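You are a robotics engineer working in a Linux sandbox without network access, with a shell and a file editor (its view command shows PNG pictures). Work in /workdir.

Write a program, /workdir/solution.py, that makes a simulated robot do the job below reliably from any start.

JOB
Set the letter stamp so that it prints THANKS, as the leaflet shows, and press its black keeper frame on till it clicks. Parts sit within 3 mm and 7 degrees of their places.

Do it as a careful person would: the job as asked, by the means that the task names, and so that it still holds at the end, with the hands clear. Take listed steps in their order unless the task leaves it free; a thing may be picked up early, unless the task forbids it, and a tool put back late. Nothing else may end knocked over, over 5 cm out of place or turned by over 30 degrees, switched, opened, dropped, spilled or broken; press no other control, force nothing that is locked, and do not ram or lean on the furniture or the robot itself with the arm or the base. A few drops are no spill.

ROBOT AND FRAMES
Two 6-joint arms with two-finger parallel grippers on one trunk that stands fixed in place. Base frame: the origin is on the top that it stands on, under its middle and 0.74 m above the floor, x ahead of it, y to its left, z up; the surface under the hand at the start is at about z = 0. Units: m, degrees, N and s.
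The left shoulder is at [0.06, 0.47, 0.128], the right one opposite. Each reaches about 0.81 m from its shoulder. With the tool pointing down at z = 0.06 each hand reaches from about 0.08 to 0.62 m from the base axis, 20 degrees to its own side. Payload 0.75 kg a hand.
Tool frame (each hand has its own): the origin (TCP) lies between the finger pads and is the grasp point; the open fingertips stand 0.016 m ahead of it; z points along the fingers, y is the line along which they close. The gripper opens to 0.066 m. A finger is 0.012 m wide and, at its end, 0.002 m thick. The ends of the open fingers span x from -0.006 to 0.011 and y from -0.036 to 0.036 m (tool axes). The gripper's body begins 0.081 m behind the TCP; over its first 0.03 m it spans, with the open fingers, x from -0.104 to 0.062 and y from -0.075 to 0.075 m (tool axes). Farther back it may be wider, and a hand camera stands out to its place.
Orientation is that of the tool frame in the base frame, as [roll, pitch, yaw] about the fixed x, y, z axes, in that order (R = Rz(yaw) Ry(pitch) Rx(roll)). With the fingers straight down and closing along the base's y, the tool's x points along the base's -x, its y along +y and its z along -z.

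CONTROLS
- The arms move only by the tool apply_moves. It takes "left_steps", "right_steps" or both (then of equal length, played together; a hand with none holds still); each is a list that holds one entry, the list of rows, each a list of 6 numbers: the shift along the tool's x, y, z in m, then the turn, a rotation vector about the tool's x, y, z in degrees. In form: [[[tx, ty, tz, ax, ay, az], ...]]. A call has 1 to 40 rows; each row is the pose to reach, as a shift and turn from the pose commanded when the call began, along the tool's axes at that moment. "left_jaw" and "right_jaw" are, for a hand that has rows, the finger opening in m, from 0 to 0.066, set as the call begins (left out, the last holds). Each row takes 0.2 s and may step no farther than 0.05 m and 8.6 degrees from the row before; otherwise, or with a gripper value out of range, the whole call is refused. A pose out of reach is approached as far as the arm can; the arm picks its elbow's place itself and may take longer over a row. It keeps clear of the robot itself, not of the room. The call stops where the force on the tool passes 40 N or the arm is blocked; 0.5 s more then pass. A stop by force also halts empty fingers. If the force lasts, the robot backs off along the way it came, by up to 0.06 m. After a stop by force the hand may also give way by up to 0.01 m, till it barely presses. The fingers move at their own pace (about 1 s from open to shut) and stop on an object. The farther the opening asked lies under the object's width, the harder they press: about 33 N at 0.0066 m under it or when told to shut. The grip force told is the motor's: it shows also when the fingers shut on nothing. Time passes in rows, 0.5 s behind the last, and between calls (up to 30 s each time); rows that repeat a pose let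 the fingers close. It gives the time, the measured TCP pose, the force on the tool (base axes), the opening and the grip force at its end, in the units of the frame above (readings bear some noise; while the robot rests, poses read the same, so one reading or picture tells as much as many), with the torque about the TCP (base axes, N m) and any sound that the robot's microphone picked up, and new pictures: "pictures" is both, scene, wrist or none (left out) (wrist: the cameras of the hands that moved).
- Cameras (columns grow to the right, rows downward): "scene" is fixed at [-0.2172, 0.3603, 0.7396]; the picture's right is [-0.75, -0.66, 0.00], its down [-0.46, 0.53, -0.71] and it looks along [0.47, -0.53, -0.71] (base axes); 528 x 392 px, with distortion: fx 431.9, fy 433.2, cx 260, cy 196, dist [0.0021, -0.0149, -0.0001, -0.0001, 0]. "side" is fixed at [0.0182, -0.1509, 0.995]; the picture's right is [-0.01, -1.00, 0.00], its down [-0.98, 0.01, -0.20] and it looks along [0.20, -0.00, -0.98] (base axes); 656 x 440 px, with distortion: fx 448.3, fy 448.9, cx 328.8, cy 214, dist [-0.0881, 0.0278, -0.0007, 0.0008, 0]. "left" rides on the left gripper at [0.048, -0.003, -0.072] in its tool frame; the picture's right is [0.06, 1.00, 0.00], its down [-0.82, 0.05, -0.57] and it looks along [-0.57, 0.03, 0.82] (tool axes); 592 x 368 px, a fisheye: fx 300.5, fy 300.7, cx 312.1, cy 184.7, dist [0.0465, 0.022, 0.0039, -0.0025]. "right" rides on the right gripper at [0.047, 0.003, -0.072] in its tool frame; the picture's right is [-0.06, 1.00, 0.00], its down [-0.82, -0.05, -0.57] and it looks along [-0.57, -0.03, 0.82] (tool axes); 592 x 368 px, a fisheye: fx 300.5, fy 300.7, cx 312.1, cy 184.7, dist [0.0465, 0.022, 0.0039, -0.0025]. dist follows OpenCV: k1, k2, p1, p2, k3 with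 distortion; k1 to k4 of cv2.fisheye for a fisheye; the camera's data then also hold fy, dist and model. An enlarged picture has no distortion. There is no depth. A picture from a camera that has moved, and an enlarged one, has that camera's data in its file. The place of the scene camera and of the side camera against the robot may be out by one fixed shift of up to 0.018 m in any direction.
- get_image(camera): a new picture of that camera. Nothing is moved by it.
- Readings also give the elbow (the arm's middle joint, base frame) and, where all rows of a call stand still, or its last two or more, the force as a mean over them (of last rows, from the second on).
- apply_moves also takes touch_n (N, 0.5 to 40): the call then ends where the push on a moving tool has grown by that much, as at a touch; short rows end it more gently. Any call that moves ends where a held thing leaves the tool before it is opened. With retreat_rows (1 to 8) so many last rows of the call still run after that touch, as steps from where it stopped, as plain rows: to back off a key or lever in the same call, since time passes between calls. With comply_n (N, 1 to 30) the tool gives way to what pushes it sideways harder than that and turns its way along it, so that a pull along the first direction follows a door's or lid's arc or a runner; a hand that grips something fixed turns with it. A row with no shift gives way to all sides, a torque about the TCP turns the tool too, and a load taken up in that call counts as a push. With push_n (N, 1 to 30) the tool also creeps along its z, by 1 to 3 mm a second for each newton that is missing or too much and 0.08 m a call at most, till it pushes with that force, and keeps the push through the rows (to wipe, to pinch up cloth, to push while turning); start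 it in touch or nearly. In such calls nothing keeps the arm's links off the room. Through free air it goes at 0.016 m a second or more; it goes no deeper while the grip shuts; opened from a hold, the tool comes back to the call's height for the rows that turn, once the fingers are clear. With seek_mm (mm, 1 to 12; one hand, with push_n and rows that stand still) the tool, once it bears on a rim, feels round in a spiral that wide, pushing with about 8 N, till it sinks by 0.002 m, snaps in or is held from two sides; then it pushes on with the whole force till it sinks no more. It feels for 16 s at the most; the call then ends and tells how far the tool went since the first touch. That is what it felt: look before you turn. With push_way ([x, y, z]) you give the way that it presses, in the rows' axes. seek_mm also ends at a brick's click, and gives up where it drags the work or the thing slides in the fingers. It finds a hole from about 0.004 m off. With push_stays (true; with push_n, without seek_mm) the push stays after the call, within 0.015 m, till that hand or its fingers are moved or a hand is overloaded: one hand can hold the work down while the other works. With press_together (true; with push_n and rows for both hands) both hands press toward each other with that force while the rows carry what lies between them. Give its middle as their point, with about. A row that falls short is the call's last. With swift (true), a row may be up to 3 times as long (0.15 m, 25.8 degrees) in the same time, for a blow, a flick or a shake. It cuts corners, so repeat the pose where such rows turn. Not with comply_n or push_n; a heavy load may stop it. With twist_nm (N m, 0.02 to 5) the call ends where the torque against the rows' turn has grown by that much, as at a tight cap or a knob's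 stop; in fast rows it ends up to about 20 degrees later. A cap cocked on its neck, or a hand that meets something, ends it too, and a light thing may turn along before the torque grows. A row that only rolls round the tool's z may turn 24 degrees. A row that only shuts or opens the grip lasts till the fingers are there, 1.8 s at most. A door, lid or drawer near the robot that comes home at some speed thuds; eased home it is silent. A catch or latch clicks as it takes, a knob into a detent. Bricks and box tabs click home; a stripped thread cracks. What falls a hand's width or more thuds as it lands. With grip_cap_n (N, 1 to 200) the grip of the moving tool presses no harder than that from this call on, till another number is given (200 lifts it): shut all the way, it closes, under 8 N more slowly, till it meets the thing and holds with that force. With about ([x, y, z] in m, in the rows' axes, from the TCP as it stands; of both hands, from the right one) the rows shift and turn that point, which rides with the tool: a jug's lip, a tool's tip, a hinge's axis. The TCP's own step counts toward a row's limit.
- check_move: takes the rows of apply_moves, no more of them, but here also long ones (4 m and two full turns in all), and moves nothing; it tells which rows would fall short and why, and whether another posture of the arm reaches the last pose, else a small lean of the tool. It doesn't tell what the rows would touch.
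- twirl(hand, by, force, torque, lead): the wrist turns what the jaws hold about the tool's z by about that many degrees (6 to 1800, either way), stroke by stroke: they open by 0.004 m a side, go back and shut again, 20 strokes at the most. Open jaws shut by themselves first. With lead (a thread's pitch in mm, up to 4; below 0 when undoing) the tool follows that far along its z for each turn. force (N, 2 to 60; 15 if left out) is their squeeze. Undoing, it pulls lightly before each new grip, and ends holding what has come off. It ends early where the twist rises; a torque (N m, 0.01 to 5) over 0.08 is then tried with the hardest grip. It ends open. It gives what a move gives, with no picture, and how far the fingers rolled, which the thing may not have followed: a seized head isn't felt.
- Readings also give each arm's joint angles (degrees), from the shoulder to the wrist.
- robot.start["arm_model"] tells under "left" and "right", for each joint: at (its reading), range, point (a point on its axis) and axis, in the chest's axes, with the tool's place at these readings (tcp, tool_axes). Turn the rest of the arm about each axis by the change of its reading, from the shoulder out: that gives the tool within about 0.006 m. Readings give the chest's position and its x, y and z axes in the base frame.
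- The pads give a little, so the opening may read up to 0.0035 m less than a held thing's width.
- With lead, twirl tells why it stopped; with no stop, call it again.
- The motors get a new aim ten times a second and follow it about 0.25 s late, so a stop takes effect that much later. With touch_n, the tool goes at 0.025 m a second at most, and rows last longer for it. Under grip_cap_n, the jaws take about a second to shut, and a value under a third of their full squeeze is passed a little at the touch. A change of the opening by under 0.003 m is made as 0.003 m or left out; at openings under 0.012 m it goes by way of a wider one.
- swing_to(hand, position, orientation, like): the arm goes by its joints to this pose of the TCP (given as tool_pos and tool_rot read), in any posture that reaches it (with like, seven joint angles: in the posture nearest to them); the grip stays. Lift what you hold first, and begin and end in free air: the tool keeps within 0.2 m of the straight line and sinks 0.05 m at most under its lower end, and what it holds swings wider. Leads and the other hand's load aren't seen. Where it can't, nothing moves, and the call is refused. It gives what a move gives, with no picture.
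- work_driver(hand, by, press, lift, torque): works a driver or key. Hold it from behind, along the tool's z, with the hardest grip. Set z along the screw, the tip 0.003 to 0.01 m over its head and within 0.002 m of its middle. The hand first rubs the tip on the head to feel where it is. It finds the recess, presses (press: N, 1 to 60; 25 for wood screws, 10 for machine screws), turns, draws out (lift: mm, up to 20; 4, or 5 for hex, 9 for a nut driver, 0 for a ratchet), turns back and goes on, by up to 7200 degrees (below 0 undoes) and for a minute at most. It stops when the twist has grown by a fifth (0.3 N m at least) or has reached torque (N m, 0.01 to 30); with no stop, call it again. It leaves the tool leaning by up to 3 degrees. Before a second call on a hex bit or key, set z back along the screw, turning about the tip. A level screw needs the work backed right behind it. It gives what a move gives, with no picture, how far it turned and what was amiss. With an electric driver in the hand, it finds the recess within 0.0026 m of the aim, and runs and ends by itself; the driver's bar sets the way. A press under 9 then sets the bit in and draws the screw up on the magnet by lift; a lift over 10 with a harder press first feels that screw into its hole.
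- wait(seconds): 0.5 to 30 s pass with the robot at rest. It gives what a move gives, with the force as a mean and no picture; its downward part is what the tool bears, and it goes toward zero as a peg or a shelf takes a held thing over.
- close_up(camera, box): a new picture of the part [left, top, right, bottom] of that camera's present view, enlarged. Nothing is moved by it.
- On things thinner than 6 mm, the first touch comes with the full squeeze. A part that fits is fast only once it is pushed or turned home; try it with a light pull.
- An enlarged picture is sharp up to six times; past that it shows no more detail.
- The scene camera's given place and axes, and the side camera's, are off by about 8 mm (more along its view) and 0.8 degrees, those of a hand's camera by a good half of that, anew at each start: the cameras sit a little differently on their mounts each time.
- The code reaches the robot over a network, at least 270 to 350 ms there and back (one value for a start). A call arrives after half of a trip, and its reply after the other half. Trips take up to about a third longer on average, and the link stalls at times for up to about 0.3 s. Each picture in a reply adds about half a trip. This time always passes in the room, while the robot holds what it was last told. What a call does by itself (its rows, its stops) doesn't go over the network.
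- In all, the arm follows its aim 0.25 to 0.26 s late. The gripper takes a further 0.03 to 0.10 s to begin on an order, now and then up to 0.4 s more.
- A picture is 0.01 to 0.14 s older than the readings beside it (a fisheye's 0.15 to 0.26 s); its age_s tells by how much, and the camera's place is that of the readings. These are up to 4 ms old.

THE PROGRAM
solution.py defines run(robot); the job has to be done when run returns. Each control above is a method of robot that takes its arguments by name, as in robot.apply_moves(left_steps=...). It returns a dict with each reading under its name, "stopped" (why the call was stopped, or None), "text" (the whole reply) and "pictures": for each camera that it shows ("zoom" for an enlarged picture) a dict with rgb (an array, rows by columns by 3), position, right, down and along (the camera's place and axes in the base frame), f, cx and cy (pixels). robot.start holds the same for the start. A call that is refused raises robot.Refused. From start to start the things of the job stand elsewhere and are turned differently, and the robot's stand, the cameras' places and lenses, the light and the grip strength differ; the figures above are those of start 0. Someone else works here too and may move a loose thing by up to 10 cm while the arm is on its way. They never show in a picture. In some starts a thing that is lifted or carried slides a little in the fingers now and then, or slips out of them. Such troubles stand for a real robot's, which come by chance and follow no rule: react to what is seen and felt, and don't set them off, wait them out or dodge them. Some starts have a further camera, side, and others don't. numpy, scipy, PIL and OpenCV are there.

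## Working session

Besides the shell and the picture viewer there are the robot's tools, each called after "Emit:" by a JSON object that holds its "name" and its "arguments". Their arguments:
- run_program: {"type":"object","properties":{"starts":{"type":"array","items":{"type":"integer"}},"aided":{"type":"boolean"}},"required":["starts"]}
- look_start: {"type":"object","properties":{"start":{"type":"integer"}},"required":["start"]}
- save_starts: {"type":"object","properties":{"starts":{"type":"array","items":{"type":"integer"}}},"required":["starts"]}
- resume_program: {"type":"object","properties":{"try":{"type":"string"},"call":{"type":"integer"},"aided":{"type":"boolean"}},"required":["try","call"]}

Start 0 reads:
clock: 0.0
left_tool_pos: [0.2873, -0.0086, 0.213]
left_tool_rot: [178.8, -0.6, 179.5]
left_ft_force: [0.9, -1.1, 0.5]
left_torque: [0.06, 0.05, 0.0]
left_width: 0.0659
left_grip_force: 0.0
left_joint angles: [64.6, 48.4, 0.0, 15.9, 0.1, 117.0, 64.1]
left_elbow: [0.173, 0.2318, 0.283]
right_tool_pos: [0.4073, -0.4376, 0.2715]
right_tool_rot: [-179.9, -1.0, -180.0]
right_ft_force: [0.5, 0.4, 0.0]
right_torque: [0.0, 0.03, -0.02]
right_width: 0.0659
right_grip_force: 0.0
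right_joint angles: [5.3, -0.7, 0.0, 82.6, 0.0, 99.2, 5.2]
right_elbow: [0.115, -0.465, 0.429]
chest position: [0.0002, 0.0002, 0.128]
chest axes: [[1.0, -0.0004, 0.0], [0.0004, 1.0, 0.0], [0.0, 0.0, 1.0]]
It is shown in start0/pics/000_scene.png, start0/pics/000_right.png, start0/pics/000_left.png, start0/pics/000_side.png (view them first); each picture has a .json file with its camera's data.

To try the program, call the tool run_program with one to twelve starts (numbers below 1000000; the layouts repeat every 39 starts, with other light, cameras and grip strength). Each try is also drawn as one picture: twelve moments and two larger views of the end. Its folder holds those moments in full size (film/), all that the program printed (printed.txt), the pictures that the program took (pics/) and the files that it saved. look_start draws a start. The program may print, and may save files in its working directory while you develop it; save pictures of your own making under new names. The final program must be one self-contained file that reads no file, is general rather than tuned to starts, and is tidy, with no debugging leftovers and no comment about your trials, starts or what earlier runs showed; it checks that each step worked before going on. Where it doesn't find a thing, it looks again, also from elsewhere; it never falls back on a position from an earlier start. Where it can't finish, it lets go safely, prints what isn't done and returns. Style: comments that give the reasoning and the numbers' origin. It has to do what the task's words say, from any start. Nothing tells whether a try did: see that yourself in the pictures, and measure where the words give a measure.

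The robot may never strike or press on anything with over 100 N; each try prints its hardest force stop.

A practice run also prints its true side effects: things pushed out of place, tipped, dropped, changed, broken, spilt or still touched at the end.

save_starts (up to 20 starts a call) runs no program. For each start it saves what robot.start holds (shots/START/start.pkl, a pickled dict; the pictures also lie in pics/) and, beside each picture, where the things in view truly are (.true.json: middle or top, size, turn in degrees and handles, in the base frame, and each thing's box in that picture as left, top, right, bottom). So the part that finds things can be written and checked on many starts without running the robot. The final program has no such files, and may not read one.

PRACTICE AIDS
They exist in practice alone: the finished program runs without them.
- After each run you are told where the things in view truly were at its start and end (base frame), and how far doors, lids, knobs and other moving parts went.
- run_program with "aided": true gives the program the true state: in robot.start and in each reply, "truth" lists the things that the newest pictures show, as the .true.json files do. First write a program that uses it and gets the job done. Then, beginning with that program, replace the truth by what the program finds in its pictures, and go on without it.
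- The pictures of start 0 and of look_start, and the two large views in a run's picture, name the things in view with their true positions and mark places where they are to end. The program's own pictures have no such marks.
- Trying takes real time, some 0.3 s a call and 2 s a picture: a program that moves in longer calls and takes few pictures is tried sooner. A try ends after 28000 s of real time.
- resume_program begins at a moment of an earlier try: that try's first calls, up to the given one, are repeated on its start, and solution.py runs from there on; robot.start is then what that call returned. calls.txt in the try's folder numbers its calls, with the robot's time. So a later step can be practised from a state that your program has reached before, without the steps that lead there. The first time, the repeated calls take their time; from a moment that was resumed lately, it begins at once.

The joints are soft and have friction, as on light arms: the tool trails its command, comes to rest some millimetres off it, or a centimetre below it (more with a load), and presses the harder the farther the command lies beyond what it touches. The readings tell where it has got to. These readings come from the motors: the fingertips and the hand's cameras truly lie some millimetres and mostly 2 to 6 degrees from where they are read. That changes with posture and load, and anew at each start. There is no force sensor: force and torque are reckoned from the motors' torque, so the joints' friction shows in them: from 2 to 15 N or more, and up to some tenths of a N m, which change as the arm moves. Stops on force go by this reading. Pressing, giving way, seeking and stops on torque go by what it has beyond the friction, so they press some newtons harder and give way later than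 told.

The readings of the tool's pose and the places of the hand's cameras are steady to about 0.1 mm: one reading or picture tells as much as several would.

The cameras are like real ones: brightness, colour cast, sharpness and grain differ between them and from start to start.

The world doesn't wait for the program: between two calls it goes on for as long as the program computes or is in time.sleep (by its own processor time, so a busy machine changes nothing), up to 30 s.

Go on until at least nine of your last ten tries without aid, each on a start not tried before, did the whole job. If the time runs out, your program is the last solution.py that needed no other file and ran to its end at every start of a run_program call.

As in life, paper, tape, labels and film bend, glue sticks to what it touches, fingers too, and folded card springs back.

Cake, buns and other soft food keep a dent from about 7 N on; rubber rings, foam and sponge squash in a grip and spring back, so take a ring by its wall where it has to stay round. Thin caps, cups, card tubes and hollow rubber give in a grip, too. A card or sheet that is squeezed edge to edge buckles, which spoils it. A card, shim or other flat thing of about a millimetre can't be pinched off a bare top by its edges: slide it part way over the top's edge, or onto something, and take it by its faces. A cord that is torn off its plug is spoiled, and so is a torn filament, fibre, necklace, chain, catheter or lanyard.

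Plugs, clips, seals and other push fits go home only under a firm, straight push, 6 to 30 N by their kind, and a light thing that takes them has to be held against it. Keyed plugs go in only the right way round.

```bash
cd /workdir; ls -laR . | head -50; cat start0/pics/*.json; nproc; free -g; python3 -V
```

```text
.:
total 16
drwxr-xr-x  4 agent agent 4096 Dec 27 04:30 .
drwxr-xr-x 22 root  root  4096 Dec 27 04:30 ..
drwxr-xr-x  2 agent agent 4096 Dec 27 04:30 pics
drwxr-xr-x  3 agent agent 4096 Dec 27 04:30 start0

./pics:
total 8
drwxr-xr-x 2 agent agent 4096 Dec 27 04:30 .
drwxr-xr-x 4 agent agent 4096 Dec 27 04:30 ..

./start0:
total 12
drwxr-xr-x 3 agent agent 4096 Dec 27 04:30 .
drwxr-xr-x 4 agent agent 4096 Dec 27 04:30 ..
drwxr-xr-x 2 agent agent 4096 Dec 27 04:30 pics

./start0/pics:
total 1308
drwxr-xr-x 2 agent agent   4096 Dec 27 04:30 .
drwxr-xr-x 3 agent agent   4096 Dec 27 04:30 ..
-rw-r--r-- 1 agent agent    273 Jan  1  1970 000_left.json
-rw-r--r-- 1 agent agent 329041 Jan  1  1970 000_left.png
-rw-r--r-- 1 agent agent    275 Jan  1  1970 000_right.json
-rw-r--r-- 1 agent agent 276382 Jan  1  1970 000_right.png
-rw-r--r-- 1 agent agent    278 Jan  1  1970 000_scene.json
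-rw-r--r-- 1 agent agent 288672 Jan  1  1970 000_scene.png
-rw-r--r-- 1 agent agent    275 Jan  1  1970 000_side.json
-rw-r--r-- 1 agent agent 410286 Jan  1  1970 000_side.png
{"position": [0.2419, -0.0117, 0.2847], "right": [-0.0508, 0.9985, 0.0199], "down": [0.8228, 0.0305, 0.5674], "along": [0.566, 0.0452, -0.8232], "f": 300.5, "cx": 312.1, "cy": 184.7, "fy": 300.7, "dist": [0.0465, 0.022, 0.0039, -0.0025], "model": "fisheye", "age_s": 0.212}{"position": [0.3606, -0.4357, 0.3439], "right": [0.0582, 0.9983, -0.0032], "down": [0.8268, -0.0463, 0.5606], "along": [0.5596, -0.0353, -0.828], "f": 300.5, "cx": 312.1, "cy": 184.7, "fy": 300.7, "dist": [0.0465, 0.022, 0.0039, -0.0025], "model": "fisheye", "age_s": 0.194}{"position": [-0.2172, 0.3603, 0.7396], "right": [-0.7539, -0.657, 0.0], "down": [-0.4638, 0.5322, -0.7083], "along": [0.4654, -0.534, -0.7059], "f": 431.9, "cx": 260.0, "cy": 196.0, "fy": 433.2, "dist": [0.0021, -0.0149, -0.0001, -0.0001, 0], "model": "radial", "age_s": 0.029}{"position": [0.0182, -0.1509, 0.995], "right": [-0.014, -0.9999, 0.0], "down": [-0.9787, 0.0137, -0.205], "along": [0.205, -0.0029, -0.9788], "f": 448.3, "cx": 328.8, "cy": 214.0, "fy": 448.9, "dist": [-0.0881, 0.0278, -0.0007, 0.0008, 0], "model": "radial", "age_s": 0.045}2
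               total        used        free      shared  buff/cache   available
Mem:               3           0           3           0           0           3
Swap:              0           0           0
Python 3.13.15
```

View /workdir/start0/pics/000_scene.png

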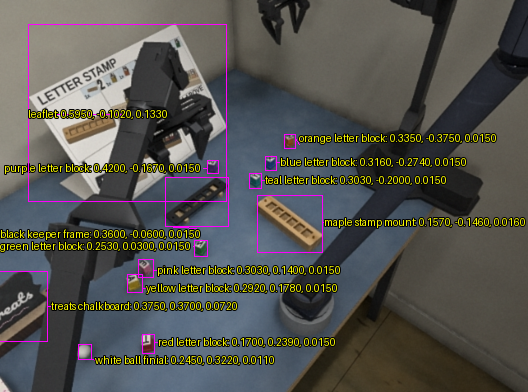

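View /workdir/start0/pics/000_right.png

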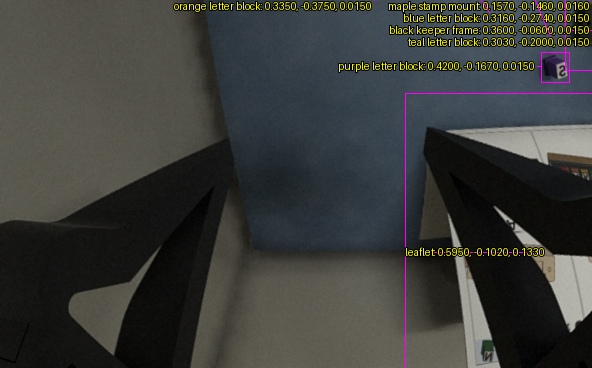

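View /workdir/start0/pics/000_left.png

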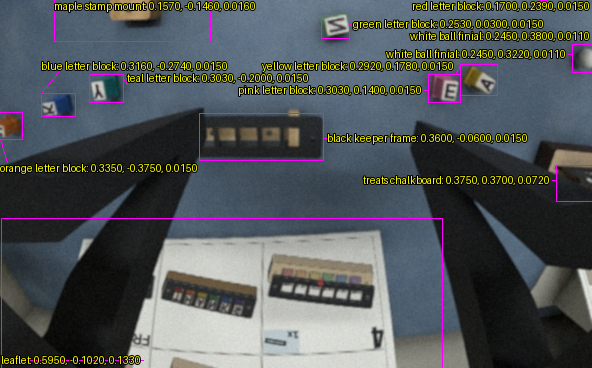

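View /workdir/start0/pics/000_side.png

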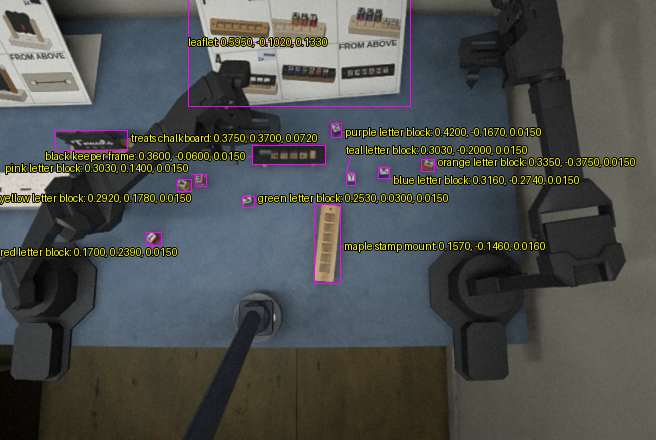

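Emit:
{"name": "save_starts", "arguments": {"starts": [0,1,2,3,4,5,6,7,8,9,10,11,12,13,14,15,16,17,18,19]}}

```text
shots/0: start.pkl, pics/000_scene.true.json, pics/000_right.true.json, pics/000_left.true.json, pics/000_side.true.json
shots/1: start.pkl, pics/000_scene.true.json, pics/000_right.true.json, pics/000_left.true.json, pics/000_side.true.json
shots/2: start.pkl, pics/000_scene.true.json, pics/000_right.true.json, pics/000_left.true.json, pics/000_side.true.json
shots/3: start.pkl, pics/000_scene.true.json, pics/000_right.true.json, pics/000_left.true.json, pics/000_side.true.json
shots/4: start.pkl, pics/000_scene.true.json, pics/000_right.true.json, pics/000_left.true.json, pics/000_side.true.json
shots/5: start.pkl, pics/000_scene.true.json, pics/000_right.true.json, pics/000_left.true.json, pics/000_side.true.json
shots/6: start.pkl, pics/000_scene.true.json, pics/000_right.true.json, pics/000_left.true.json, pics/000_side.true.json
shots/7: start.pkl, pics/000_scene.true.json, pics/000_right.true.json, pics/000_left.true.json, pics/000_side.true.json
shots/8: start.pkl, pics/000_scene.true.json, pics/000_right.true.json, pics/000_left.true.json, pics/000_side.true.json
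shots/9: start.pkl, pics/000_scene.true.json, pics/000_right.true.json, pics/000_left.true.json, pics/000_side.true.json
shots/10: start.pkl, pics/000_scene.true.json, pics/000_right.true.json, pics/000_left.true.json, pics/000_side.true.json
shots/11: start.pkl, pics/000_scene.true.json, pics/000_right.true.json, pics/000_left.true.json, pics/000_side.true.json
shots/12: start.pkl, pics/000_scene.true.json, pics/000_right.true.json, pics/000_left.true.json, pics/000_side.true.json
shots/13: start.pkl, pics/000_scene.true.json, pics/000_right.true.json, pics/000_left.true.json, pics/000_side.true.json
shots/14: start.pkl, pics/000_scene.true.json, pics/000_right.true.json, pics/000_left.true.json, pics/000_side.true.json
shots/15: start.pkl, pics/000_scene.true.json, pics/000_right.true.json, pics/000_left.true.json, pics/000_side.true.json
shots/16: start.pkl, pics/000_scene.true.json, pics/000_right.true.json, pics/000_left.true.json, pics/000_side.true.json
shots/17: start.pkl, pics/000_scene.true.json, pics/000_right.true.json, pics/000_left.true.json, pics/000_side.true.json
shots/18: start.pkl, pics/000_scene.true.json, pics/000_right.true.json, pics/000_left.true.json, pics/000_side.true.json
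shots/19: start.pkl, pics/000_scene.true.json, pics/000_right.true.json, pics/000_left.true.json, pics/000_side.true.json
```

```bash
cd /workdir; ls -R shots | head -40; for f in shots/0/pics/*.true.json; do echo $f; cat $f; echo; done; pip list 2>/dev/null
```

```text
shots:
0
1
10
11
12
13
14
15
16
17
18
19
2
3
4
5
6
7
8
9

shots/0:
pics
start.pkl

shots/0/pics:
000_left.json
000_left.png
000_left.true.json
000_right.json
000_right.png
000_right.true.json
000_scene.json
000_scene.png
000_scene.true.json
000_side.json
000_side.png
000_side.true.json

shots/0/pics/000_left.true.json
{"time_s": 0.0, "things": [{"name": "maple stamp mount", "centre": [0.157, -0.146, 0.016], "size": [0.166, 0.042, 0.031], "yaw": -6.0, "tilt": 0, "foot_top_z": [0.0, 0.031], "box": [54, -180, 210, 41]}, {"name": "red letter block", "centre": [0.17, 0.239, 0.015], "size": [0.018, 0.022, 0.03], "yaw": 51.0, "tilt": 0, "foot_top_z": [0.0, 0.03], "box": [521, -51, 572, -2]}, {"name": "orange letter block", "centre": [0.335, -0.375, 0.015], "size": [0.018, 0.022, 0.03], "yaw": 160.0, "tilt": 0, "foot_top_z": [0.0, 0.03], "box": [-8, 112, 22, 139]}, {"name": "yellow letter block", "centre": [0.292, 0.178, 0.015], "size": [0.018, 0.022, 0.03], "yaw": 157.0, "tilt": 0, "foot_top_z": [0.0, 0.03], "box": [460, 64, 497, 95]}, {"name": "green letter block", "centre": [0.253, 0.03, 0.015], "size": [0.018, 0.022, 0.03], "yaw": -166.0, "tilt": 0, "foot_top_z": [0.0, 0.03], "box": [321, 13, 349, 38]}, {"name": "blue letter block", "centre": [0.316, -0.274, 0.015], "size": [0.018, 0.022, 0.03], "yaw": 2.0, "tilt": 0, "foot_top_z": [0.0, 0.03], "box": [41, 93, 75, 116]}, {"name": "purple letter block", "centre": [0.42, -0.167, 0.015], "size": [0.018, 0.022, 0.03], "yaw": 114.0, "tilt": 0, "foot_top_z": [0.0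, 0.03]}, {"name": "black keeper frame", "centre": [0.36, -0.06, 0.015], "size": [0.166, 0.042, 0.006], "yaw": -90.0, "tilt": 0, "foot_top_z": [0.012, 0.018], "box": [199, 113, 323, 160]}, {"name": "pink letter block", "centre": [0.303, 0.14, 0.015], "size": [0.018, 0.022, 0.03], "yaw": -90.0, "tilt": 0, "foot_top_z": [0.0, 0.03], "box": [428, 74, 460, 102]}, {"name": "teal letter block", "centre": [0.303, -0.2, 0.015], "size": [0.018, 0.022, 0.03], "yaw": -90.0, "tilt": 0, "foot_top_z": [0.0, 0.03], "box": [89, 74, 123, 102]}, {"name": "leaflet", "centre": [0.595, -0.102, 0.133], "size": [0.42, 0.193, 0.265], "yaw": -85.0, "tilt": 0, "foot_top_z": [0.0, 0.265], "box": [1, 218, 442, 503]}, {"name": "white ball finial", "centre": [0.245, 0.322, 0.011], "size": [0.023, 0.023, 0.022], "yaw": -90.0, "tilt": 0, "foot_top_z": [0.0, 0.022], "box": [572, 44, 599, 72]}, {"name": "treats chalkboard", "centre": [0.375, 0.37, 0.072], "size": [0.13, 0.004, 0.13], "yaw": -90.0, "tilt": 0, "foot_top_z": [0.007, 0.137], "box": [556, 165, 655, 201]}, {"name": "white ball finial", "centre": [0.245, 0.38, 0.011], "size": [0.023, 0.023, 0.022], "yaw": -90.0, "tilt": 0, "foot_top_z": [0.0, 0.022], "box": [602, 54, 627, 81]}]}
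shots/0/pics/000_right.true.json
{"time_s": 0.0, "things": [{"name": "maple stamp mount", "centre": [0.157, -0.146, 0.016], "size": [0.166, 0.042, 0.031], "yaw": -6.0, "tilt": 0, "foot_top_z": [0.0, 0.031], "box": [539, -148, 640, -55]}, {"name": "red letter block", "centre": [0.17, 0.239, 0.015], "size": [0.018, 0.022, 0.03], "yaw": 51.0, "tilt": 0, "foot_top_z": [0.0, 0.03]}, {"name": "orange letter block", "centre": [0.335, -0.375, 0.015], "size": [0.018, 0.022, 0.03], "yaw": 160.0, "tilt": 0, "foot_top_z": [0.0, 0.03], "box": [378, -38, 410, -12]}, {"name": "yellow letter block", "centre": [0.292, 0.178, 0.015], "size": [0.018, 0.022, 0.03], "yaw": 157.0, "tilt": 0, "foot_top_z": [0.0, 0.03]}, {"name": "green letter block", "centre": [0.253, 0.03, 0.015], "size": [0.018, 0.022, 0.03], "yaw": -166.0, "tilt": 0, "foot_top_z": [0.0, 0.03]}, {"name": "blue letter block", "centre": [0.316, -0.274, 0.015], "size": [0.018, 0.022, 0.03], "yaw": 2.0, "tilt": 0, "foot_top_z": [0.0, 0.03], "box": [469, -51, 510, -20]}, {"name": "purple letter block", "centre": [0.42, -0.167, 0.015], "size": [0.018, 0.022, 0.03], "yaw": 114.0, "tilt": 0, "foot_top_z": [0.0, 0.03], "box": [541, 52, 569, 82]}, {"name": "black keeper frame", "centre": [0.36, -0.06, 0.015], "size": [0.166, 0.042, 0.006], "yaw": -90.0, "tilt": 0, "foot_top_z": [0.012, 0.018], "box": [565, -12, 676, 70]}, {"name": "pink letter block", "centre": [0.303, 0.14, 0.015], "size": [0.018, 0.022, 0.03], "yaw": -90.0, "tilt": 0, "foot_top_z": [0.0, 0.03]}, {"name": "teal letter block", "centre": [0.303, -0.2, 0.015], "size": [0.018, 0.022, 0.03], "yaw": -90.0, "tilt": 0, "foot_top_z": [0.0, 0.03], "box": [528, -57, 573, -17]}, {"name": "leaflet", "centre": [0.595, -0.102, 0.133], "size": [0.42, 0.193, 0.265], "yaw": -85.0, "tilt":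 0, "foot_top_z": [0.0, 0.265], "box": [405, 93, 684, 408]}, {"name": "white ball finial", "centre": [0.245, 0.322, 0.011], "size": [0.023, 0.023, 0.022], "yaw": -90.0, "tilt": 0, "foot_top_z": [0.0, 0.022]}, {"name": "treats chalkboard", "centre": [0.375, 0.37, 0.072], "size": [0.13, 0.004, 0.13], "yaw": -90.0, "tilt": 0, "foot_top_z": [0.007, 0.137]}, {"name": "white ball finial", "centre": [0.245, 0.38, 0.011], "size": [0.023, 0.023, 0.022], "yaw": -90.0, "tilt": 0, "foot_top_z": [0.0, 0.022]}]}
shots/0/pics/000_scene.true.json
{"time_s": 0.0, "things": [{"name": "maple stamp mount", "centre": [0.157, -0.146, 0.016], "size": [0.166, 0.042, 0.031], "yaw": -6.0, "tilt": 0, "foot_top_z": [0.0, 0.031], "box": [257, 195, 322, 252]}, {"name": "red letter block", "centre": [0.17, 0.239, 0.015], "size": [0.018, 0.022, 0.03], "yaw": 51.0, "tilt": 0, "foot_top_z": [0.0, 0.03], "box": [142, 334, 154, 353]}, {"name": "orange letter block", "centre": [0.335, -0.375, 0.015], "size": [0.018, 0.022, 0.03], "yaw": 160.0, "tilt": 0, "foot_top_z": [0.0, 0.03], "box": [284, 134, 295, 148]}, {"name": "yellow letter block", "centre": [0.292, 0.178, 0.015], "size": [0.018, 0.022, 0.03], "yaw": 157.0, "tilt": 0, "foot_top_z": [0.0, 0.03], "box": [127, 274, 142, 292]}, {"name": "green letter block", "centre": [0.253, 0.03, 0.015], "size": [0.018, 0.022, 0.03], "yaw": -166.0, "tilt": 0, "foot_top_z": [0.0, 0.03], "box": [194, 240, 207, 256]}, {"name": "blue letter block", "centre": [0.316, -0.274, 0.015], "size": [0.018, 0.022, 0.03], "yaw": 2.0, "tilt": 0, "foot_top_z": [0.0, 0.03], "box": [265, 156, 276, 170]}, {"name": "purple letter block", "centre": [0.42, -0.167, 0.015], "size": [0.018, 0.022, 0.03], "yaw": 114.0, "tilt": 0, "foot_top_z": [0.0, 0.03], "box": [207, 160, 218, 173]}, {"name":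 "black keeper frame", "centre": [0.36, -0.06, 0.015], "size": [0.166, 0.042, 0.006], "yaw": -90.0, "tilt": 0, "foot_top_z": [0.012, 0.018], "box": [165, 177, 228, 226]}, {"name": "pink letter block", "centre": [0.303, 0.14, 0.015], "size": [0.018, 0.022, 0.03], "yaw": -90.0, "tilt": 0, "foot_top_z": [0.0, 0.03], "box": [138, 259, 153, 277]}, {"name": "teal letter block", "centre": [0.303, -0.2, 0.015], "size": [0.018, 0.022, 0.03], "yaw": -90.0, "tilt": 0, "foot_top_z": [0.0, 0.03], "box": [249, 173, 261, 188]}, {"name": "leaflet", "centre": [0.595, -0.102, 0.133], "size": [0.42, 0.193, 0.265], "yaw": -85.0, "tilt": 0, "foot_top_z": [0.0, 0.265], "box": [28, 24, 226, 201]}, {"name": "white ball finial", "centre": [0.245, 0.322, 0.011], "size": [0.023, 0.023, 0.022], "yaw": -90.0, "tilt": 0, "foot_top_z": [0.0, 0.022], "box": [78, 344, 91, 359]}, {"name": "treats chalkboard", "centre": [0.375, 0.37, 0.072], "size": [0.13, 0.004, 0.13], "yaw": -90.0, "tilt": 0, "foot_top_z": [0.007, 0.137], "box": [-9, 271, 47, 341]}, {"name": "white ball finial", "centre": [0.245, 0.38, 0.011], "size": [0.023, 0.023, 0.022], "yaw": -90.0, "tilt": 0, "foot_top_z": [0.0, 0.022]}]}
shots/0/pics/000_side.true.json
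{"time_s": 0.0, "things": [{"name": "maple stamp mount", "centre": [0.157, -0.146, 0.016], "size": [0.166, 0.042, 0.031], "yaw": -6.0, "tilt": 0, "foot_top_z": [0.0, 0.031], "box": [314, 204, 340, 283]}, {"name": "red letter block", "centre": [0.17, 0.239, 0.015], "size": [0.018, 0.022, 0.03], "yaw": 51.0, "tilt": 0, "foot_top_z": [0.0, 0.03], "box": [146, 232, 161, 245]}, {"name": "orange letter block", "centre": [0.335, -0.375, 0.015], "size": [0.018, 0.022, 0.03], "yaw": 160.0, "tilt": 0, "foot_top_z": [0.0, 0.03], "box": [421, 159, 434, 171]}, {"name": "yellow letter block", "centre": [0.292, 0.178, 0.015], "size": [0.018, 0.022, 0.03], "yaw": 157.0, "tilt": 0, "foot_top_z": [0.0, 0.03], "box": [177, 179, 191, 191]}, {"name": "green letter block", "centre": [0.253, 0.03, 0.015], "size": [0.018, 0.022, 0.03], "yaw": -166.0, "tilt": 0, "foot_top_z": [0.0, 0.03], "box": [242, 196, 254, 207]}, {"name": "blue letter block", "centre": [0.316, -0.274, 0.015], "size": [0.018, 0.022, 0.03], "yaw": 2.0, "tilt": 0, "foot_top_z": [0.0, 0.03], "box": [378, 167, 389, 178]}, {"name": "purple letter block", "centre": [0.42, -0.167, 0.015], "size": [0.018, 0.022, 0.03], "yaw": 114.0, "tilt": 0, "foot_top_z": [0.0, 0.03], "box": [331, 123, 341, 137]}, {"name": "black keeper frame", "centre": [0.36, -0.06, 0.015], "size": [0.166, 0.042, 0.006], "yaw": -90.0, "tilt": 0, "foot_top_z": [0.012, 0.018], "box": [252, 145, 325, 164]}, {"name": "pink letter block", "centre": [0.303, 0.14, 0.015], "size": [0.018, 0.022, 0.03], "yaw": -90.0, "tilt": 0, "foot_top_z": [0.0, 0.03], "box": [195, 174, 206, 186]}, {"name": "teal letter block", "centre": [0.303, -0.2, 0.015], "size": [0.018, 0.022, 0.03], "yaw": -90.0, "tilt": 0, "foot_top_z": [0.0, 0.03], "box": [346, 173, 355, 185]}, {"name": "leaflet",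 "centre": [0.595, -0.102, 0.133], "size": [0.42, 0.193, 0.265], "yaw": -85.0, "tilt": 0, "foot_top_z": [0.0, 0.265], "box": [188, -23, 410, 106]}, {"name": "white ball finial", "centre": [0.245, 0.322, 0.011], "size": [0.023, 0.023, 0.022], "yaw": -90.0, "tilt": 0, "foot_top_z": [0.0, 0.022]}, {"name": "treats chalkboard", "centre": [0.375, 0.37, 0.072], "size": [0.13, 0.004, 0.13], "yaw": -90.0, "tilt": 0, "foot_top_z": [0.007, 0.137], "box": [55, 130, 127, 150]}, {"name": "white ball finial", "centre": [0.245, 0.38, 0.011], "size": [0.023, 0.023, 0.022], "yaw": -90.0, "tilt": 0, "foot_top_z": [0.0, 0.022]}]}
```

Emit:
{"name": "save_starts", "arguments": {"starts": [20,21,22,23,24,25,26,27,28,29,30,31,32,33,34,35,36,37,38]}}

```text
shots/20: start.pkl, pics/000_scene.true.json, pics/000_right.true.json, pics/000_left.true.json, pics/000_side.true.json
shots/21: start.pkl, pics/000_scene.true.json, pics/000_right.true.json, pics/000_left.true.json, pics/000_side.true.json
shots/22: start.pkl, pics/000_scene.true.json, pics/000_right.true.json, pics/000_left.true.json, pics/000_side.true.json
shots/23: start.pkl, pics/000_scene.true.json, pics/000_right.true.json, pics/000_left.true.json, pics/000_side.true.json
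shots/24: start.pkl, pics/000_scene.true.json, pics/000_right.true.json, pics/000_left.true.json, pics/000_side.true.json
shots/25: start.pkl, pics/000_scene.true.json, pics/000_right.true.json, pics/000_left.true.json, pics/000_side.true.json
shots/26: start.pkl, pics/000_scene.true.json, pics/000_right.true.json, pics/000_left.true.json, pics/000_side.true.json
shots/27: start.pkl, pics/000_scene.true.json, pics/000_right.true.json, pics/000_left.true.json, pics/000_side.true.json
shots/28: start.pkl, pics/000_scene.true.json, pics/000_right.true.json, pics/000_left.true.json, pics/000_side.true.json
shots/29: start.pkl, pics/000_scene.true.json, pics/000_right.true.json, pics/000_left.true.json, pics/000_side.true.json
shots/30: start.pkl, pics/000_scene.true.json, pics/000_right.true.json, pics/000_left.true.json, pics/000_side.true.json
shots/31: start.pkl, pics/000_scene.true.json, pics/000_right.true.json, pics/000_left.true.json, pics/000_side.true.json
shots/32: start.pkl, pics/000_scene.true.json, pics/000_right.true.json, pics/000_left.true.json, pics/000_side.true.json
shots/33: start.pkl, pics/000_scene.true.json, pics/000_right.true.json, pics/000_left.true.json, pics/000_side.true.json
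shots/34: start.pkl, pics/000_scene.true.json, pics/000_right.true.json, pics/000_left.true.json, pics/000_side.true.json
shots/35: start.pkl, pics/000_scene.true.json, pics/000_right.true.json, pics/000_left.true.json, pics/000_side.true.json
shots/36: start.pkl, pics/000_scene.true.json, pics/000_right.true.json, pics/000_left.true.json, pics/000_side.true.json
shots/37: start.pkl, pics/000_scene.true.json, pics/000_right.true.json, pics/000_left.true.json, pics/000_side.true.json
shots/38: start.pkl, pics/000_scene.true.json, pics/000_right.true.json, pics/000_left.true.json, pics/000_side.true.json
```

```bash
cd /workdir; python3 -c "
import pickle,pprint
s=pickle.load(open('shots/0/start.pkl','rb'))
for k,v in s.items():
    if k=='pictures':
        for c,p in v.items():
            print(c,{a:(b.shape if a=='rgb' else b) for a,b in p.items()})
    else:
        print(k,':'); pprint.pprint(v,width=200)
"; python3 -c "
import numpy,scipy,cv2,PIL;print(numpy.__version__,scipy.__version__,cv2.__version__,PIL.__version__)
import pkgutil;print([m.name for m in pkgutil.iter_modules() if not m.name.startswith('_')][-400:])"; fc-list | head
```

```text
stopped :
None
text :
('clock: 0.0\n'
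 'left_tool_pos: [0.2873, -0.0086, 0.213]\n'
 'left_tool_rot: [178.8, -0.6, 179.5]\n'
 'left_ft_force: [0.9, -1.1, 0.5]\n'
 'left_torque: [0.06, 0.05, 0.0]\n'
 'left_width: 0.0659\n'
 'left_grip_force: 0.0\n'
 'left_joint angles: [64.6, 48.4, 0.0, 15.9, 0.1, 117.0, 64.1]\n'
 'left_elbow: [0.173, 0.2318, 0.283]\n'
 'right_tool_pos: [0.4073, -0.4376, 0.2715]\n'
 'right_tool_rot: [-179.9, -1.0, -180.0]\n'
 'right_ft_force: [0.5, 0.4, 0.0]\n'
 'right_torque: [0.0, 0.03, -0.02]\n'
 'right_width: 0.0659\n'
 'right_grip_force: 0.0\n'
 'right_joint angles: [5.3, -0.7, 0.0, 82.6, 0.0, 99.2, 5.2]\n'
 'right_elbow: [0.115, -0.465, 0.429]\n'
 'chest position: [0.0002, 0.0002, 0.128]\n'
 'chest axes: [[1.0, -0.0004, 0.0], [0.0004, 1.0, 0.0], [0.0, 0.0, 1.0]]')
clock :
0.0
left_tool_pos :
[0.2873, -0.0086, 0.213]
left_tool_rot :
[178.8, -0.6, 179.5]
left_ft_force :
[0.9, -1.1, 0.5]
left_torque :
[0.06, 0.05, 0.0]
left_width :
0.0659
left_grip_force :
0.0
left_joint angles :
[64.6, 48.4, 0.0, 15.9, 0.1, 117.0, 64.1]
left_elbow :
[0.173, 0.2318, 0.283]
right_tool_pos :
[0.4073, -0.4376, 0.2715]
right_tool_rot :
[-179.9, -1.0, -180.0]
right_ft_force :
[0.5, 0.4, 0.0]
right_torque :
[0.0, 0.03, -0.02]
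right_width :
0.0659
right_grip_force :
0.0
right_joint angles :
[5.3, -0.7, 0.0, 82.6, 0.0, 99.2, 5.2]
right_elbow :
[0.115, -0.465, 0.429]
chest position :
[0.0002, 0.0002, 0.128]
chest axes :
[[1.0, -0.0004, 0.0], [0.0004, 1.0, 0.0], [0.0, 0.0, 1.0]]
scene {'position': array([-0.2172,  0.3603,  0.7396]), 'right': array([-0.7539, -0.657 ,  0.    ]), 'down': array([-0.4638,  0.5322, -0.7083]), 'along': array([ 0.4654, -0.534 , -0.7059]), 'f': 431.9, 'cx': 260.0, 'cy': 196.0, 'fy': 433.2, 'dist': array([ 0.0021, -0.0149, -0.0001, -0.0001,  0.    ]), 'model': 'radial', 'age_s': 0.029, 'rgb': (392, 528, 3)}
right {'position': array([ 0.3606, -0.4357,  0.3439]), 'right': array([ 0.0582,  0.9983, -0.0032]), 'down': array([ 0.8268, -0.0463,  0.5606]), 'along': array([ 0.5596, -0.0353, -0.828 ]), 'f': 300.5, 'cx': 312.1, 'cy': 184.7, 'fy': 300.7, 'dist': array([ 0.0465,  0.022 ,  0.0039, -0.0025]), 'model': 'fisheye', 'age_s': 0.194, 'rgb': (368, 592, 3)}
left {'position': array([ 0.2419, -0.0117,  0.2847]), 'right': array([-0.0508,  0.9985,  0.0199]), 'down': array([0.8228, 0.0305, 0.5674]), 'along': array([ 0.566 ,  0.0452, -0.8232]), 'f': 300.5, 'cx': 312.1, 'cy': 184.7, 'fy': 300.7, 'dist': array([ 0.0465,  0.022 ,  0.0039, -0.0025]), 'model': 'fisheye', 'age_s': 0.212, 'rgb': (368, 592, 3)}
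side {'position': array([ 0.0182, -0.1509,  0.995 ]), 'right': array([-0.014 , -0.9999,  0.    ]), 'down': array([-0.9787,  0.0137, -0.205 ]), 'along': array([ 0.205 , -0.0029, -0.9788]), 'f': 448.3, 'cx': 328.8, 'cy': 214.0, 'fy': 448.9, 'dist': array([-0.0881,  0.0278, -0.0007,  0.0008,  0.    ]), 'model': 'radial', 'age_s': 0.045, 'rgb': (440, 656, 3)}
arm_model :
{'left': {'at': [64.57, 48.43, 0.0, 15.87, 0.09, 117.02, 64.05],
          'axis': [[0.0, 0.0, -1.0], [0.9031, 0.4294, 0.0], [0.0, 0.0, 0.0], [0.9031, 0.4294, 0.0], [-0.387, 0.8138, -0.4337], [0.9034, 0.4288, -0.0014], [0.0112, -0.0202, 0.9997]],
          'point': [[0.06, 0.47, -0.048], [0.06, 0.47, 0.0], [0.06, 0.47, 0.0], [0.1734, 0.2316, 0.1545], [0.2507, 0.0689, 0.2413], [0.2894, -0.0125, 0.2846], [0.2883, -0.0104, 0.1799]],
          'range': [[-175.0, 175.0], [-104.0, 70.0], [0.0, 0.0], [2.0, 178.0], [-175.0, 175.0], [-105.0, 126.0], [-175.0, 175.0]],
          'slides': [False, False, False, False, False, False, False],
          'tcp': [0.2873, -0.0085, 0.0849],
          'tool_axes': [[-0.9999, 0.0088, 0.0105], [0.009, 0.9998, 0.0201], [-0.0104, 0.0202, -0.9997]]},
 'right': {'at': [5.31, -0.74, 0.0, 82.61, 0.03, 99.21, 5.2],
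           'axis': [[0.0, 0.0, 1.0], [-0.0926, 0.9957, 0.0], [0.0, 0.0, 0.0], [-0.0926, 0.9957, 0.0], [0.9857, 0.0916, 0.1415], [-0.0927, 0.9957, 0.0006], [-0.0188, -0.0012, -0.9998]],
           'point': [[0.06, -0.47, -0.048], [0.06, -0.47, 0.0], [0.06, -0.47, 0.0], [0.1154, -0.4648, 0.3008], [0.3126, -0.4465, 0.3291], [0.4111, -0.4374, 0.3432], [0.4092, -0.4375, 0.2385]],
           'range': [[-175.0, 175.0], [-104.0, 70.0], [0.0, 0.0], [2.0, 178.0], [-175.0, 175.0], [-105.0, 126.0], [-175.0, 175.0]],
           'slides': [False, False, False, False, False, False, False],
           'tcp': [0.4075, -0.4376, 0.1435],
           'tool_axes': [[-0.9998, -0.0012, 0.018], [-0.0012, 1.0, -0.0012], [-0.018, -0.0012, -0.9998]]}}
2.3.5 1.16.1 4.12.0 12.3.0
['cv2', 'robot_link', 'abc', 'antigravity', 'argparse', 'ast', 'asyncio', 'base64', 'bdb', 'bisect', 'bz2', 'cProfile', 'calendar', 'cmd', 'code', 'codecs', 'codeop', 'collections', 'colorsys', 'compileall', 'concurrent', 'configparser', 'contextlib', 'contextvars', 'copy', 'copyreg', 'csv', 'ctypes', 'curses', 'dataclasses', 'datetime', 'dbm', 'decimal', 'difflib', 'dis', 'doctest', 'email', 'encodings', 'ensurepip', 'enum', 'filecmp', 'fileinput', 'fnmatch', 'fractions', 'ftplib', 'functools', 'genericpath', 'getopt', 'getpass', 'gettext', 'glob', 'graphlib', 'gzip', 'hashlib', 'heapq', 'hmac', 'html', 'http', 'idlelib', 'imaplib', 'importlib', 'inspect', 'io', 'ipaddress', 'json', 'keyword', 'linecache', 'locale', 'logging', 'lzma', 'mailbox', 'mimetypes', 'modulefinder', 'multiprocessing', 'netrc', 'ntpath', 'nturl2path', 'numbers', 'opcode', 'operator', 'optparse', 'os', 'pathlib', 'pdb', 'pickle', 'pickletools', 'pkgutil', 'platform', 'plistlib', 'poplib', 'posixpath', 'pprint', 'profile', 'pstats', 'pty', 'py_compile',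 'pyclbr', 'pydoc', 'pydoc_data', 'queue', 'quopri', 'random', 're', 'reprlib', 'rlcompleter', 'runpy', 'sched', 'secrets', 'selectors', 'shelve', 'shlex', 'shutil', 'signal', 'site', 'smtplib', 'socket', 'socketserver', 'sqlite3', 'sre_compile', 'sre_constants', 'sre_parse', 'ssl', 'stat', 'statistics', 'string', 'stringprep', 'struct', 'subprocess', 'symtable', 'sysconfig', 'tabnanny', 'tarfile', 'tempfile', 'test', 'textwrap', 'this', 'threading', 'timeit', 'tkinter', 'token', 'tokenize', 'tomllib', 'trace', 'traceback', 'tracemalloc', 'tty', 'turtle', 'turtledemo', 'types', 'typing', 'unittest', 'urllib', 'uuid', 'venv', 'warnings', 'wave', 'weakref', 'webbrowser', 'wsgiref', 'xml', 'xmlrpc', 'zipapp', 'zipfile', 'zipimport', 'zoneinfo', 'array', 'binascii', 'cmath', 'fcntl', 'grp', 'math', 'mmap', 'pyexpat', 'readline', 'resource', 'select', 'syslog', 'termios', 'unicodedata', 'xxlimited', 'xxlimited_35', 'xxsubtype', 'zlib', 'OpenGL', 'PIL', 'absl', 'etils', 'fsspec', 'glfw', 'importlib_resources', 'mujoco', 'numpy', 'scipy', 'typing_extensions', 'zipp']bash: fc-list: command not found
```

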